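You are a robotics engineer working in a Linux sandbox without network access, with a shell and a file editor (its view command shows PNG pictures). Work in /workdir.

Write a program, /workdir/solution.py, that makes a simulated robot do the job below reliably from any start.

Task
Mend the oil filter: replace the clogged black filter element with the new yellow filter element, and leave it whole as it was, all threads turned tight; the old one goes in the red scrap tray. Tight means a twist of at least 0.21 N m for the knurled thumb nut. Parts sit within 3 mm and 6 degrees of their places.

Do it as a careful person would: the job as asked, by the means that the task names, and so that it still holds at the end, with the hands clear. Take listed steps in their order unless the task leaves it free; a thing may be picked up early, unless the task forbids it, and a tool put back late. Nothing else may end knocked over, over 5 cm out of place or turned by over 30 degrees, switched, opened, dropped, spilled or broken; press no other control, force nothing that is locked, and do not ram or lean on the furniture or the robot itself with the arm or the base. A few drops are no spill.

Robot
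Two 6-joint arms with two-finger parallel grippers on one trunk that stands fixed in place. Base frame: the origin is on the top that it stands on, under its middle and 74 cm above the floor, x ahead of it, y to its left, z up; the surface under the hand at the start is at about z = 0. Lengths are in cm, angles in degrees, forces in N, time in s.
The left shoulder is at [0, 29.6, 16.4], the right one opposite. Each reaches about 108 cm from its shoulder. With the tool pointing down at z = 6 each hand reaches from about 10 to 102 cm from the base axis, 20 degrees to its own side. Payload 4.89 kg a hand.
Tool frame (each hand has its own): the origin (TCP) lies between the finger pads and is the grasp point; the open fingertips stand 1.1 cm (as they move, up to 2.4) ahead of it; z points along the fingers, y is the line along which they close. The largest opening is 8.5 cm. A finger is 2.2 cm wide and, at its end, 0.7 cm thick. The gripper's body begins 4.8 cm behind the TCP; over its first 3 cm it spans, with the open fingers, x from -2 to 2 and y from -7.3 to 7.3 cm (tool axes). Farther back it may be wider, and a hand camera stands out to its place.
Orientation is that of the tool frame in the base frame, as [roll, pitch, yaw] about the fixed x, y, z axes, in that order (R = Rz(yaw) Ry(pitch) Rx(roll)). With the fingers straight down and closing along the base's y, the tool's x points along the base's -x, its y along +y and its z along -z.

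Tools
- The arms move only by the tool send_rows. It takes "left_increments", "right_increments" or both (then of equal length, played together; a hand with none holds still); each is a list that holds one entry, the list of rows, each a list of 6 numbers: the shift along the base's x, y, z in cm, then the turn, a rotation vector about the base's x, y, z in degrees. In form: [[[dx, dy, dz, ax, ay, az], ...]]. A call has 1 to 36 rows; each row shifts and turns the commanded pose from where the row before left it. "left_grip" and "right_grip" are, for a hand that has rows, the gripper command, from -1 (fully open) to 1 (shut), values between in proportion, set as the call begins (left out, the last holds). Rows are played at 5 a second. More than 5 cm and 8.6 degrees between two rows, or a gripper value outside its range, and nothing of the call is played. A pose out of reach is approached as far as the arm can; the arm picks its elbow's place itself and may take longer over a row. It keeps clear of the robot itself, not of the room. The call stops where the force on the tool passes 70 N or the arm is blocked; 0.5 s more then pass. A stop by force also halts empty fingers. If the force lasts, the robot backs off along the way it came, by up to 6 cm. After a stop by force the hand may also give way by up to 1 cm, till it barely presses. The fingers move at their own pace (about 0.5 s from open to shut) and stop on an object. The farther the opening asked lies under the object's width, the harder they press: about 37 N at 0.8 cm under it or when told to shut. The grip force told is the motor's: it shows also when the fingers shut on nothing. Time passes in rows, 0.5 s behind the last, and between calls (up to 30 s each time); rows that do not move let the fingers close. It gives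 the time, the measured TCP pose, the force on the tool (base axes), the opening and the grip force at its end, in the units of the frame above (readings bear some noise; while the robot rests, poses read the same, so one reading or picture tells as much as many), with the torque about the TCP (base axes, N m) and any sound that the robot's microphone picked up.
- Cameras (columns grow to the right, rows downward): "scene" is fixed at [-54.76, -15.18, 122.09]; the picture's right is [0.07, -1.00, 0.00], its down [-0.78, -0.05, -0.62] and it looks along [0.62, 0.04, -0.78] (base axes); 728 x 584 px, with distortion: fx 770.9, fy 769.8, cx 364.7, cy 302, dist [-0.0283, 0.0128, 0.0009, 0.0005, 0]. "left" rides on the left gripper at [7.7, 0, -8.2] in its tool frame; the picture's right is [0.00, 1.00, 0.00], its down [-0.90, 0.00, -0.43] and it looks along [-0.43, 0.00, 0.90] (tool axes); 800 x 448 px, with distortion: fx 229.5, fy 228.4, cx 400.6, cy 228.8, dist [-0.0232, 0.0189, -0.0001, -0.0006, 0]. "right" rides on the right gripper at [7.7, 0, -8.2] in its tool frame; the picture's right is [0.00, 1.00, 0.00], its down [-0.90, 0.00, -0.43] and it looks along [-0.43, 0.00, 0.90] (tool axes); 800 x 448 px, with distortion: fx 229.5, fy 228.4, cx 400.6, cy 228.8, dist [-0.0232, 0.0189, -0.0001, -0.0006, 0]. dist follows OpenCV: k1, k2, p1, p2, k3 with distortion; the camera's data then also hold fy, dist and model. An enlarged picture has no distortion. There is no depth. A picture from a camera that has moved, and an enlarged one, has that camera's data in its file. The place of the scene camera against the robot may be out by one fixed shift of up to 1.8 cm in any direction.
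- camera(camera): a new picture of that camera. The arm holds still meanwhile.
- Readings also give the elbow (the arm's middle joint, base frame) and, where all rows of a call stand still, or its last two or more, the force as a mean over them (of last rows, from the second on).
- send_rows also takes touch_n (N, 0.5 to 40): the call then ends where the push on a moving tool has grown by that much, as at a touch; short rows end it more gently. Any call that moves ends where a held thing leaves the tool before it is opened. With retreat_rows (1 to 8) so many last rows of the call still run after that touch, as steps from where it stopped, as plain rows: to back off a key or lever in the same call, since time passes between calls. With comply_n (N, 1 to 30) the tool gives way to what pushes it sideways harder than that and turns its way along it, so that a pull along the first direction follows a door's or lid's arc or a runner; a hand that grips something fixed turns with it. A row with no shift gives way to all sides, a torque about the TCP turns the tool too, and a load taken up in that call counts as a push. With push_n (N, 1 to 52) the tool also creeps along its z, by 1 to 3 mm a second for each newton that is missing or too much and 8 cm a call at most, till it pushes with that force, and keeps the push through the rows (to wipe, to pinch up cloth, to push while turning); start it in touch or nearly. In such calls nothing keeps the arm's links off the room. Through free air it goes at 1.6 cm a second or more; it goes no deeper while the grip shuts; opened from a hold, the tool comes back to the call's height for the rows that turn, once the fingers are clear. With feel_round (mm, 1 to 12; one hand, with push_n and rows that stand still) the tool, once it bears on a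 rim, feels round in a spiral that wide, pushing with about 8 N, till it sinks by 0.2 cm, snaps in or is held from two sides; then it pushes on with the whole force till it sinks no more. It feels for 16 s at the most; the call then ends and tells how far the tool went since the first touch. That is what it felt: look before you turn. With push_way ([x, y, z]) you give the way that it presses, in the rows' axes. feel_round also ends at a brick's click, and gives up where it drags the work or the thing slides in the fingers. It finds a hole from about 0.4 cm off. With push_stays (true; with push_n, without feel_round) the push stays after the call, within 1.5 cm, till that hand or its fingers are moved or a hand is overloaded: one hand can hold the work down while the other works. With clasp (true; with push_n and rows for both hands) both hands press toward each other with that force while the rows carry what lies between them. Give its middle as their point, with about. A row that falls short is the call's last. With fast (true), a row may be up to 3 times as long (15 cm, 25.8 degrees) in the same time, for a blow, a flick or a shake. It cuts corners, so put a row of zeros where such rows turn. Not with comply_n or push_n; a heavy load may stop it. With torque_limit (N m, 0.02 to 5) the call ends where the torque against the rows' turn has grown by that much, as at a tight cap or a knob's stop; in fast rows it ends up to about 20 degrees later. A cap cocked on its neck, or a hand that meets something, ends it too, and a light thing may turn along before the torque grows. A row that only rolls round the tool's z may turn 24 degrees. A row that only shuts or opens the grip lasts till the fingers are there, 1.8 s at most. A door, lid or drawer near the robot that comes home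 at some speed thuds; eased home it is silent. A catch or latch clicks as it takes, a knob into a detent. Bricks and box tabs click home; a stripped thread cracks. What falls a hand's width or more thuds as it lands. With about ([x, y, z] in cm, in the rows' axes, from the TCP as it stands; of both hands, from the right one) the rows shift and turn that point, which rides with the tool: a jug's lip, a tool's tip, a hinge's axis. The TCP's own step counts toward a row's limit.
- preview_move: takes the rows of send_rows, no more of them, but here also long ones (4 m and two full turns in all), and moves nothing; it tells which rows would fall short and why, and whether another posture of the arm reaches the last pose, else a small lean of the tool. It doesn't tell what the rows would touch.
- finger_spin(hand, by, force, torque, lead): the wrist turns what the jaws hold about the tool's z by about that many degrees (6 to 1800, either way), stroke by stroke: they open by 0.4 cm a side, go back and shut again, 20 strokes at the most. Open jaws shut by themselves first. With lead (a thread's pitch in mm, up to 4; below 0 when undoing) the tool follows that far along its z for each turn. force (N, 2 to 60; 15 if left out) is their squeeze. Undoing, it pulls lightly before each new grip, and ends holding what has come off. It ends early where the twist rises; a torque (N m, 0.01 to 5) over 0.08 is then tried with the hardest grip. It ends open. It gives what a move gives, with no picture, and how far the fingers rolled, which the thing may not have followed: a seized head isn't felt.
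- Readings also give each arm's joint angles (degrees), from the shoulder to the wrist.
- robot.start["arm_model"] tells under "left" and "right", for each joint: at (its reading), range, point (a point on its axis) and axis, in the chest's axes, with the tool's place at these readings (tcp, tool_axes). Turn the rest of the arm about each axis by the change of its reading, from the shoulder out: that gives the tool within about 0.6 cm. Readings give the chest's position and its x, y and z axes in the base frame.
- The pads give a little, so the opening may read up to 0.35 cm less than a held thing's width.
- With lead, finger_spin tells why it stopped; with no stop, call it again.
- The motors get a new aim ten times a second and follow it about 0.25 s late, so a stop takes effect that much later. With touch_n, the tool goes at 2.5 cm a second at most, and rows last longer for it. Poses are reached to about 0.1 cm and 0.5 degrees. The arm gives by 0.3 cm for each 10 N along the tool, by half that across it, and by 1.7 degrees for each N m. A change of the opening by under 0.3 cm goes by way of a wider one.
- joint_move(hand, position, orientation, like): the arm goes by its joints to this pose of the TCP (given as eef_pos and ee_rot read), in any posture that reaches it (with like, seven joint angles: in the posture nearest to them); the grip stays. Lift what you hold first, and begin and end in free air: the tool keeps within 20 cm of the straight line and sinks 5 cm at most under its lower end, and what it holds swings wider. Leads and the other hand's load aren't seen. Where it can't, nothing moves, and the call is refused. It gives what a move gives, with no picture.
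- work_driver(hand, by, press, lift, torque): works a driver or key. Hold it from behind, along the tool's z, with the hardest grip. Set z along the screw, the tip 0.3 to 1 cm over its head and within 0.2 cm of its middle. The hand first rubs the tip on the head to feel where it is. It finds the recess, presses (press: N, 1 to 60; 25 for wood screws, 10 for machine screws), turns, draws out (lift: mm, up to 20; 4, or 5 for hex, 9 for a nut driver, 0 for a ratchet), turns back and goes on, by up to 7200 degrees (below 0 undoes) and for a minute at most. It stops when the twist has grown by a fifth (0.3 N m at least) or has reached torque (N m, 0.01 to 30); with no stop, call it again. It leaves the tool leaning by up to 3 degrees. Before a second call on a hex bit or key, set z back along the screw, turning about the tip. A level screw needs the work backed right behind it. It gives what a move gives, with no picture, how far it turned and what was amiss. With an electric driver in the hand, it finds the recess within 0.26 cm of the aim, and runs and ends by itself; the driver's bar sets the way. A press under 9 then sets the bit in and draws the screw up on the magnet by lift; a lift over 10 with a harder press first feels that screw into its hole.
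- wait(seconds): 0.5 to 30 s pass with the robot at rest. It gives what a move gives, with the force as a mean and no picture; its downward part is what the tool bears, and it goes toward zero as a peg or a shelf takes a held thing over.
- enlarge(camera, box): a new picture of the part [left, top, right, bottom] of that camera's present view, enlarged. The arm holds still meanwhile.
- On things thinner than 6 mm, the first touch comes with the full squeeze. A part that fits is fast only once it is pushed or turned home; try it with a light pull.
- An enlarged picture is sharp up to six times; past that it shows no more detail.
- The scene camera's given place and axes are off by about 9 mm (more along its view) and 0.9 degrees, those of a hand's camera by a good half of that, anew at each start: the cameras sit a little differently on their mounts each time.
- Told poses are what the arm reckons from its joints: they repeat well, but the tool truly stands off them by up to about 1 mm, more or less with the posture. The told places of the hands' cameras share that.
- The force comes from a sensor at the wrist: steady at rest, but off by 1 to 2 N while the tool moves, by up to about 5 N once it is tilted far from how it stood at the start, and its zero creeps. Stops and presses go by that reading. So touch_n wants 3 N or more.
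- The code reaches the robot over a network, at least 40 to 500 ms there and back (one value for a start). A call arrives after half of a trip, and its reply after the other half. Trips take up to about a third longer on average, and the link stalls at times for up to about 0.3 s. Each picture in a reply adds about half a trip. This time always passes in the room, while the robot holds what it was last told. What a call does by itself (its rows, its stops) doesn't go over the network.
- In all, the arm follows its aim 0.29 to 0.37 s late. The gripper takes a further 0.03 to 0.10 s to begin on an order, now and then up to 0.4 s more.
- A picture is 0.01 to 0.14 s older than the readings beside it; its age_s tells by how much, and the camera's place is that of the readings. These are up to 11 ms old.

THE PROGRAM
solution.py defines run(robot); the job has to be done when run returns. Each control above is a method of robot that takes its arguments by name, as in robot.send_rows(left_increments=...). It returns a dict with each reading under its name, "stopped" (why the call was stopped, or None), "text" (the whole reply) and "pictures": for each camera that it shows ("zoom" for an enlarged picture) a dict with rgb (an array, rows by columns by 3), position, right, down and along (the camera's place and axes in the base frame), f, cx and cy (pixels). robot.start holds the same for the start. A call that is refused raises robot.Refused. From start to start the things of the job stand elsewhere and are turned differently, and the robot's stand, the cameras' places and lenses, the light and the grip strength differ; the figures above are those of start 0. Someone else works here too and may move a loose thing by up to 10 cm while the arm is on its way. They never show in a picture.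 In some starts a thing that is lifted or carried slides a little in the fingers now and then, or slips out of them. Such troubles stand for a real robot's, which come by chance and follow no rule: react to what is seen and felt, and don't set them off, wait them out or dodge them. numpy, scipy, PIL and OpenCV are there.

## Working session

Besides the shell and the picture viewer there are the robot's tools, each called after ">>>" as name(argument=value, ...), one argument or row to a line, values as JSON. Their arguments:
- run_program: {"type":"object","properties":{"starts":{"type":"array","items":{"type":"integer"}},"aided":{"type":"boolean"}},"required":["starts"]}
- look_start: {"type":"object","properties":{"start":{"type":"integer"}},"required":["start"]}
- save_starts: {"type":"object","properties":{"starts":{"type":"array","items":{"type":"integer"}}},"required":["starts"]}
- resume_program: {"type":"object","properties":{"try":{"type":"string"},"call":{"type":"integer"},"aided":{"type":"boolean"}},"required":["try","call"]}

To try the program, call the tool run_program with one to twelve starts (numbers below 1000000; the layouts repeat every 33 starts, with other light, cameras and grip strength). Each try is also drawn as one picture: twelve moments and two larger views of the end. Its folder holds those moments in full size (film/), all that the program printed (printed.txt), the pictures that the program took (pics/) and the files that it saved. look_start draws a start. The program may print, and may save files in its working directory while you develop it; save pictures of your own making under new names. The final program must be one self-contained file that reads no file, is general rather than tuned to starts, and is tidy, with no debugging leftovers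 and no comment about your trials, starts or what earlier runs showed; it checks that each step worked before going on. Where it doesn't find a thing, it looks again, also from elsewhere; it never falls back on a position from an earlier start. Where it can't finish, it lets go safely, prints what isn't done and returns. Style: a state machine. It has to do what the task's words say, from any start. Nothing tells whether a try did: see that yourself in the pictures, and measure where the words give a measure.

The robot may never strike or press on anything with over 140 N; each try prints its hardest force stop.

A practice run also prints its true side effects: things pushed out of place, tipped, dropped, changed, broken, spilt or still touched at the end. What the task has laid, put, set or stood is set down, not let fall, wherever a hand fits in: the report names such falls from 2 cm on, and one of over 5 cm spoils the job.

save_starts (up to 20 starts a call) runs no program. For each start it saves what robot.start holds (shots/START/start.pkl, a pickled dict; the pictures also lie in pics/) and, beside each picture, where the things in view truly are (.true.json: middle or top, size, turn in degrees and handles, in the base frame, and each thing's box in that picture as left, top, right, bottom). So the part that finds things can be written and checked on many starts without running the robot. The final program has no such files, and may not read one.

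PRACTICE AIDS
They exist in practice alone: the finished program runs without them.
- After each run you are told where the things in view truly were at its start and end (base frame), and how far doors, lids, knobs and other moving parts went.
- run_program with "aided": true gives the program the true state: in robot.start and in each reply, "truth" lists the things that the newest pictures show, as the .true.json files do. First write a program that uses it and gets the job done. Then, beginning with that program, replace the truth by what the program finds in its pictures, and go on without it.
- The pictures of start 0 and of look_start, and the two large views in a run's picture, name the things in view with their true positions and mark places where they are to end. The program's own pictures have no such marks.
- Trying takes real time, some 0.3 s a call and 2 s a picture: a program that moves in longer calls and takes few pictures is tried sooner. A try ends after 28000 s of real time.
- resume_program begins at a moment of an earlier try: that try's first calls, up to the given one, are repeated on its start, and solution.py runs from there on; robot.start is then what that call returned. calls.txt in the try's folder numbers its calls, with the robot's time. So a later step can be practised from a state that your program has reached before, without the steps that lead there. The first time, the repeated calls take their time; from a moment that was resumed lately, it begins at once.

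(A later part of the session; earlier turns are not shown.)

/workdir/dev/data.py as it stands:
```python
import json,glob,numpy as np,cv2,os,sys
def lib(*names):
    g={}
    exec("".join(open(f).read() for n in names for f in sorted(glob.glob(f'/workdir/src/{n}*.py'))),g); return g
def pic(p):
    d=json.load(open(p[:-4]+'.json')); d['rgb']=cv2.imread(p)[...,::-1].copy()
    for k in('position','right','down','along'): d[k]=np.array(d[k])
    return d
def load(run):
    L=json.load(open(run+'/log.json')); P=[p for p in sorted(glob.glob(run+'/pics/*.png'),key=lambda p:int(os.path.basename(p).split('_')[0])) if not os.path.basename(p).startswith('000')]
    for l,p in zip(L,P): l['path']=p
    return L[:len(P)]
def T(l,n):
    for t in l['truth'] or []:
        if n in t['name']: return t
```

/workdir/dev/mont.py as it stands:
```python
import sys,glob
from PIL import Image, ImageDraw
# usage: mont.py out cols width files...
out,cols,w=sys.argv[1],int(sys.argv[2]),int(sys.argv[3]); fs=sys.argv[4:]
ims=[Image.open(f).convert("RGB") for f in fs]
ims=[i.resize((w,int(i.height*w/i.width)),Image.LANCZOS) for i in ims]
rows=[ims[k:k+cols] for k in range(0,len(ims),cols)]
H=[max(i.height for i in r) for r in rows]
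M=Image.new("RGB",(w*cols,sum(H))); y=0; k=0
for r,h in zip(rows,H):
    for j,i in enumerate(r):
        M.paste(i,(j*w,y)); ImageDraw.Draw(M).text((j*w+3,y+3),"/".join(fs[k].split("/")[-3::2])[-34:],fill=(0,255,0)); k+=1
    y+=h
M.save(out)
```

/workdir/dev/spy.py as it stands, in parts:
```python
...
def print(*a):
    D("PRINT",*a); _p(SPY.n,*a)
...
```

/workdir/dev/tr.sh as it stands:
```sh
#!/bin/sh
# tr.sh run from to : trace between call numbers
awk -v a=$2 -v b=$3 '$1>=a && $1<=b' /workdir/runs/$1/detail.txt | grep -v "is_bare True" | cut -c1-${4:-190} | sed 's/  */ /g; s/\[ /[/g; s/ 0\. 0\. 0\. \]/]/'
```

```bash
cd /workdir; dev/tr.sh 020_start134 105 185 150| grep -v "measure_grasp\|lower\| ! "; echo ...; dev/tr.sh 020_start134 345 480 130 | grep -v "twist"; dev/tr.sh 020_start134 345 900 130 | grep "twist\|tighten" | awk '{ if ($3=="twist") printf "%s ", $4; else printf "\n%s: ", $1}'
```

```text
113 195.0 thread_holds True 0.5 [2.7 2.2 -0.3] 14.61 
118 208.3 thread_holds True 0.3 [-11. -7. 0.4] 14.69 
123 222.2 thread_holds True 0.2 [-9.2 -4.8 -0.7] 14.84 
128 236.1 thread_holds True 0.6 [-8.6 -4. -0.5] 14.98 
133 249.9 thread_holds True 0.2 [-6.1 -2. 1.5] 15.21 
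138 263.6 thread_holds True 0.2 [-6.2 -1.2 -0.9] 15.29 
143 277.2 thread_holds True 0.4 [-9.3 -3.1 -0.9] 15.46 
148 290.9 thread_holds True 0.4 [-6.6 -2.6 2.8] 15.74 
153 304.6 thread_holds True 0.2 [-6.3 -2.1 1.8] 15.87 
158 318.2 thread_holds True 0.4 [-6.7 -2.4 2.6] 16.01 
163 331.9 thread_holds True 0.3 [-6.3 -1.8 2.5] 16.21 
165 337.6 PRINT Trouble: the thumb nut has not come off.
165 337.6 recover
167 341.5 remove_nut
167 341.5 lift_off thumb nut
167 341.5 unscrew
168 343.6 hover right [10.98 0.01 14.4 -45. 0. 0. ] clr 2.7 -45 
168 343.6 arc (np.float64(-85.23), np.float64(214.77)) 
171 346.8 examine right thumb nut True [10.98 0.1 13.65] sup 1.0 lik 0.95 ERR [-0.02 0.1 0.05] 0 
177 360.2 thread_holds False 0.9 [-0.2 -0.2 -0.6] 16.05 
179 363.9 set_aside right
179 363.9 free_spot right (array([22., 28.]), '.') 
180 367.9 hover right [22. 28. 2.4 210. 0.1 0. ] clr 2.8 -45 
...
348 671.6 thread_holds True -0.8 [-2.8 2.2 3.2] 15.13 
377 753.5 ! stopped in row 6 (right hand): the torque grew by the amount asked [11.02, -0.01, 14.09] [-0.3, -0.5, 0.0] 3.08
377 753.5 tighten 104.77
462 869.8 PRINT Trouble: the thumb nut has not come tight.
462 869.8 recover
463 871.1 fit_nut
463 871.1 screw_down
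464 872.1 hover right [10.98 0.01 14.4 30. 0. 0. ] clr 3.2 -45 
464 872.1 arc (np.float64(-85.23), np.float64(214.77)) 
467 879.0 examine right thumb nut True [10.95 0.1 12.91] sup 0.99 lik 0.93 ERR [-0.05 0.1 0.11] 0 
472 888.1 ! stopped in row 2 (right hand): the torque grew by the amount asked [11.0, 0.0, 14.42] [-0.8, 0.0, -0.1] 3.12
472 888.1 tighten 104.77

377: -0.01 0.15 0.05 0.14 0.09 -0.08 -0.05 -0.12 -0.05 0.2 0.25 0.2 0.07 0.01 -0.07 -0.14 0.02 0.06 0.17 0.06 
472: -0.01 -0.04 0.18 0.08 0.11 0.06 -0.02 -0.08 -0.26 -0.06 0.19 0.18 0.05 -0.06 -0.11 -0.13 -0.25 0.16 0.27 0.04 
567: -0.0 -0.18 -0.02 0.24 0.17 0.07 0.09 -0.02 -0.14 -0.06 0.2 0.31 0.11 0.08 -0.05 -0.1 -0.22 -0.05 0.17 0.13 
662: -0.01 -0.17 -0.18 0.14 0.25 -0.06 0.13 0.06 -0.2 -0.28 -0.03 0.19 0.11 0.04 -0.1 -0.03 -0.12 0.04 0.06 0.21 
757: -0.01 -0.01 -0.12 0.16 0.26 0.14 0.17 -0.02 -0.03 -0.22 -0.04 0.12 0.11 0.04 0.01 0.01 -0.12 -0.2 -0.02 0.29 
```

```bash
cd /workdir && dev/tr.sh 020_start133 135 200 170
```

```text
135 240.4 examine right housing True [25.93 -10.01 7.89] sup 0.93 lik 0.95 ERR [-0.07 -0.01 -0.21] 0 
142 257.2 set_aside right
142 257.2 free_spot right (array([36., -24.]), '.') 
143 258.9 ! stopped in row 4 (right hand): the held thing left the tool [29.81, -15.26, 19.77] [0.5, -0.5, 0.0] 0.0
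143 258.9 PRINT Trouble: the right arm stopped: stopped in row 4 (right hand): the held thing left the tool; the commanded pose is now the measured one.
143 258.9 recover
145 261.6 remove_housing
145 261.6 find right housing
148 268.6 hover right [29.78 -15.22 32. -5.6 0. 0. ] clr 10.8 -45 
150 268.6 examine right housing False [29.78 -15.22 18.86 174.5 -0.6 -0.3 ] sup 0.44 lik 0.81 ERR [3.08 -2.12 6.06] 49 [1.6s]
151 274.8 hover right [29.78 -15.22 32. -95.6 0. 0. ] clr 10.8 -45 
153 281.4 hover right [29.78 -15.22 32. 84.4 0. 0. ] clr 10.8 -45 
155 281.4 examine right housing True [26.06 -11.88 10.55 89.75 90.66 0. ] sup 0.51 lik 0.7 ERR [-0.64 1.22 -2.25] 49 [1.7s]
157 286.1 examine right housing True [26.12 -11.91 10.55 84.16 90.66 0. ] sup 0.5 lik 0.82 ERR [-0.58 1.19 -2.25] 49 
158 287.8 bring_in_reach housing
158 287.8 pick_up right housing [[26.22 -10.92 10.75 84.16 45. 0. ]]
159 289.9 hover right housing [26.22 -10.92 10.75 84.16 45. 0. ] clr -0.1 -45 
162 295.4 examine right housing True [26.45 -11.92 11.7 102.76 129.74 0. ] sup 0.86 lik 0.76 ERR [-0.25 1.18 -1.1 ] 49 
166 299.4 examine right housing True [26.44 -11.91 11.7 102.7 129.74 0. ] sup 0.91 lik 0.69 ERR [-0.26 1.19 -1.1 ] 49 
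169 304.2 set_aside right
169 304.2 free_spot right (array([36., -24.]), '.') 
170 306.4 hover right [36. -22.68 2.76 90. 5.26 0. ] clr 3.9 -45 
171 306.4 is_bare False 
171 306.4 PRINT Trouble: the place for the housing is taken.
171 306.4 recover
172 307.9 remove_housing
172 307.9 set_aside right
172 307.9 free_spot right (array([14., 0.]), '.') 
173 311.1 hover right [14.34 1.28 2.76 75. 5.26 0. ] clr 3.4 -45 
174 311.1 is_bare False 
174 311.1 PRINT Trouble: the place for the housing is taken.
174 311.1 recover
175 312.7 remove_housing
175 312.7 set_aside right
175 312.7 free_spot right (array([36., 2.]), '.') 
176 315.3 hover right [35.34 3.14 2.76 120. 5.26 0. ] clr 3.6 -45 
177 315.3 is_bare False 
177 315.3 PRINT Trouble: the place for the housing is taken.
177 315.3 recover
178 316.9 remove_housing
178 316.9 set_aside right
178 316.9 free_spot right (array([34., -34.]), '.') 
179 320.5 hover right [34.66 -32.86 2.76 60. 5.26 0. ] clr 4.7 -45 
180 320.5 is_bare False 
180 320.5 PRINT Trouble: the place for the housing is taken.
180 320.5 recover
181 322.1 remove_housing
181 322.1 set_aside right
181 322.1 free_spot right (array([40., 18.]), '.') 
182 327.1 hover right [39.66 19.28 2.76 105. 5.26 0. ] clr 4.9 -45 
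183 327.1 is_bare False 
183 327.1 PRINT Trouble: the place for the housing is taken.
183 327.1 recover
184 328.6 remove_housing
184 328.6 set_aside right
184 328.6 free_spot right (array([38., -18.]), '.') 
185 335.0 hover right [38. -19.32 2.76 -90. 5.26 0. ] clr 3.4 -45 
186 335.0 is_bare False 
186 335.0 PRINT Trouble: the place for the housing is taken.
186 335.0 recover
187 336.6 remove_housing
187 336.6 set_aside right
187 336.6 free_spot right (array([50., 20.]), '.') 
188 339.8 ! heard: thud | stopped in row 9 (right hand): the held thing left the tool [40.16, -10.68, 20.86] [0.5, 0.7, -0.4] 0.0
188 339.8 PRINT Trouble: the right arm stopped: stopped in row 9 (right hand): the held thing left the tool; the commanded pose is now the measured one.
188 339.8 recover
190 342.6 remove_housing
190 342.6 find right housing
192 342.6 examine right housing True [43.19 -17.74 2.9 132.72 90. 0. ] sup 0.87 lik 0.96 ERR [0.09 -0.14 0. ] 90 
194 346.9 examine right housing True [43.19 -17.77 2.9 132.68 90. 0. ] sup 0.81 lik 0.96 ERR [0.09 -0.17 0. ] 90 
195 348.5 bring_in_reach housing
195 348.5 pick_up right housing [[42.56 -17.08 3.15 -47.32 -32. 0. ]]
195 348.5 PRINT Trouble: no room for the right hand.
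195 348.5 recover
196 349.8 remove_housing
196 349.8 bring_in_reach housing
196 349.8 pick_up right housing [[42.56 -17.08 3.15 -47.32 -32. 0. ]]
196 349.8 PRINT Trouble: no room for the right hand.
196 349.8 recover
197 351.1 PRINT Not done: stopped at the step 'remove housing'.
197 351.1 PRINT The thumb nut is on the table.
197 351.1 PRINT The housing is on the table.
197 351.1 PRINT The old element is on the filter.
197 351.1 PRINT The new element is on the table.
```

```bash
cd /workdir
cat > solution.py <<'E'
import numpy as np
def nut(robot):
    r=robot.camera(camera='right'); return [(x['centre'],x['yaw']) for x in r['truth'] if 'nut' in x['name']],[x['yaw'] for x in r['truth'] if 'hous' in x['name']]
def show(r,tag,*more):
    print(tag,r['right_eef_pos'],r['right_ee_rot'][2],'F',r['right_ft_force'],'T',r['right_ft_torque'],r['right_grip_width'],r['right_gripper_force'],(r['stopped'] or '')[:60],*more)
def run(robot):
    show(robot.start,'start',nut(robot))
    r=robot.send_rows(right_increments=[[[0]*6]],right_grip=1-2*4.8/8.5); r=robot.wait(seconds=0.5); show(r,'open',nut(robot))
    r=robot.send_rows(right_increments=[[[0]*6]],right_grip=1); r=robot.wait(seconds=0.5); show(r,'shut',nut(robot))
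    for i in range(20):
        r=robot.send_rows(right_increments=[[[0,0,0,0,0,-3],[0]*6,[0]*6]]); t=r['right_ft_torque'][2]
        r=robot.wait(seconds=1); print(i,r['right_ee_rot'][2],t,r['right_ft_torque'][2],r['right_grip_width'],r['right_ft_force'],nut(robot)[0])
E
```

```text
(no output)
```

>>> resume_program(
  try="020_start134",
  call=377,
  aided=true,
)

```text
start 134: the program ran to its end; ended at 833 s after 67 calls; force stops 0; side effects: of nut is still touched; picture: runs/021_start134/film.png
truly, at the start (base frame, cm): yellow filter element middle [6.6, -21.1, 2.9], turned 73.0 degrees; blue filter housing middle [11.0, 0.0, 8.1], turned -90.0 degrees; knurled thumb nut middle [11.0, 0.0, 12.8], turned -90.0 degrees; leaflet middle [35.4, -13.0, 13.3], turned -87.0 degrees
truly, at the end (base frame, cm): blue filter housing middle [11.0, 0.0, 8.1], turned -103.0 degrees; knurled thumb nut middle [11.0, 0.0, 12.8], turned 53.0 degrees; clogged black filter element middle [9.4, 17.6, 3.3], turned 150.0 degrees; red scrap tray top [9.1, 17.5, 0.4], turned -70.0 degrees; red scrap tray middle [9.1, 17.5, 1.4], turned -70.0 degrees; leaflet middle [35.4, -13.0, 13.3], turned -87.0 degrees
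start [11.04, -0.02, 14.08] -35.9 F [-0.3, -0.5, 0.0] T [0.18, 0.03, -0.19] 3.08 34.5 stopped in row 6 (right hand): the torque grew by the amount ([([11.0, 0.0, 12.8], 70.0)], [-103.0])
open [11.04, -0.02, 14.08] -33.8 F [0.2, 0.0, 0.2] T [0.04, 0.02, 0.01] 4.8 0.0  ([([11.0, 0.0, 12.8], 70.0)], [-103.0])
shut [11.04, -0.02, 14.1] -33.9 F [0.8, 1.6, 0.4] T [-0.24, 0.12, -0.02] 3.08 34.4  ([([11.0, 0.0, 12.8], 70.0)], [-103.0])
0 -36.5 0.17 0.01 3.08 [-0.7, -2.8, 1.7] [([11.0, 0.0, 12.8], 68.0)]
1 -39.4 0.24 0.13 3.08 [1.1, 2.0, 0.0] [([11.0, 0.0, 12.8], 65.0)]
2 -42.3 0.29 0.14 3.08 [0.5, 1.7, 0.3] [([11.0, 0.0, 12.8], 63.0)]
3 -45.3 0.41 0.11 3.08 [0.9, 2.2, -0.1] [([11.0, 0.0, 12.8], 61.0)]
4 -48.2 0.47 0.32 3.08 [-1.0, -3.1, 3.9] [([11.0, 0.0, 12.8], 59.0)]
5 -51.2 0.43 0.25 3.12 [0.4, 0.5, 0.1] [([11.0, 0.0, 12.8], 57.0)]
6 -54.1 0.4 0.13 3.12 [0.8, 1.6, -0.1] [([11.0, 0.0, 12.8], 55.0)]
7 -57.1 0.32 0.18 3.17 [0.1, 0.4, -0.6] [([11.0, 0.0, 12.8], 55.0)]
8 -60.5 0.39 0.12 3.17 [0.2, -0.9, 0.0] [([11.0, 0.0, 12.8], 55.0)]
9 -63.4 0.14 0.18 3.17 [-0.9, -0.4, 2.0] [([11.0, 0.0, 12.8], 55.0)]
10 -66.3 0.17 0.18 3.17 [-0.9, -1.6, 0.1] [([11.0, 0.0, 12.8], 55.0)]
11 -69.6 0.16 0.11 3.17 [-1.3, -1.7, 2.0] [([11.0, 0.0, 12.8], 55.0)]
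12 -72.7 0.15 -0.09 3.17 [0.2, 0.3, 0.1] [([11.0, 0.0, 12.8], 55.0)]
13 -75.7 -0.01 -0.26 3.12 [0.2, 0.6, -0.2] [([11.0, 0.0, 12.8], 55.0)]
14 -78.8 0.18 -0.1 3.08 [-0.7, 0.2, -0.1] [([11.0, 0.0, 12.8], 55.0)]
15 -81.2 0.3 0.18 3.08 [-1.0, -1.3, -0.2] [([11.0, 0.0, 12.8], 55.0)]
16 -84.0 0.6 0.04 3.12 [0.9, 0.8, -0.6] [([11.0, 0.0, 12.8], 54.0)]
17 -87.3 0.29 0.03 3.12 [0.6, -0.1, -0.2] [([11.0, 0.0, 12.8], 54.0)]
18 -90.6 0.25 0.03 3.17 [-1.9, 2.2, -0.2] [([11.0, 0.0, 12.8], 54.0)]
19 -93.4 0.05 -0.06 3.17 [0.4, -0.3, -0.4] [([11.0, 0.0, 12.8], 53.0)]
```

```bash
cd /workdir
python3 -c "
import sys; sys.path.insert(0,'dev')
from data import *
L=load('runs/020_start133')
for i,l in enumerate(L):
    if i>=25: print(os.path.basename(l['path']),l['tag'][-40:],end=' ; ')
"
```

```text
178_right.png remove_housing /find housing ; 181_right.png remove_housing /find housing ; 182_zoom.png ve_housing /find housing/examine housing ; 185_right.png remove_housing /find housing ; 187_right.png remove_housing /find housing ; 188_zoom.png ve_housing /find housing/examine housing ; 190_zoom.png ve_housing /find housing/examine housing ; 196_zoom.png  housing/pick_up housing/examine housing ; 200_zoom.png  housing/pick_up housing/examine housing ; 206_right.png using /bring_in_reach housing/set_aside  ; 209_right.png remove_housing /set_aside  ; 212_right.png remove_housing /set_aside  ; 215_right.png remove_housing /set_aside  ; 219_right.png remove_housing /set_aside  ; 222_right.png remove_housing /set_aside  ; 227_right.png remove_housing /find housing ; 228_zoom.png ve_housing /find housing/examine housing ; 231_zoom.png ve_housing /find housing/examine housing ; 
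```

```bash
cd /workdir && rm -f dev/a.png && A=runs/020_start133/pics; python3 dev/mont.py dev/a.png 3 520 $A/178_right.png $A/187_right.png $A/196_zoom.png $A/206_right.png $A/227_right.png $A/228_zoom.png && echo ok
```

```text
ok
```

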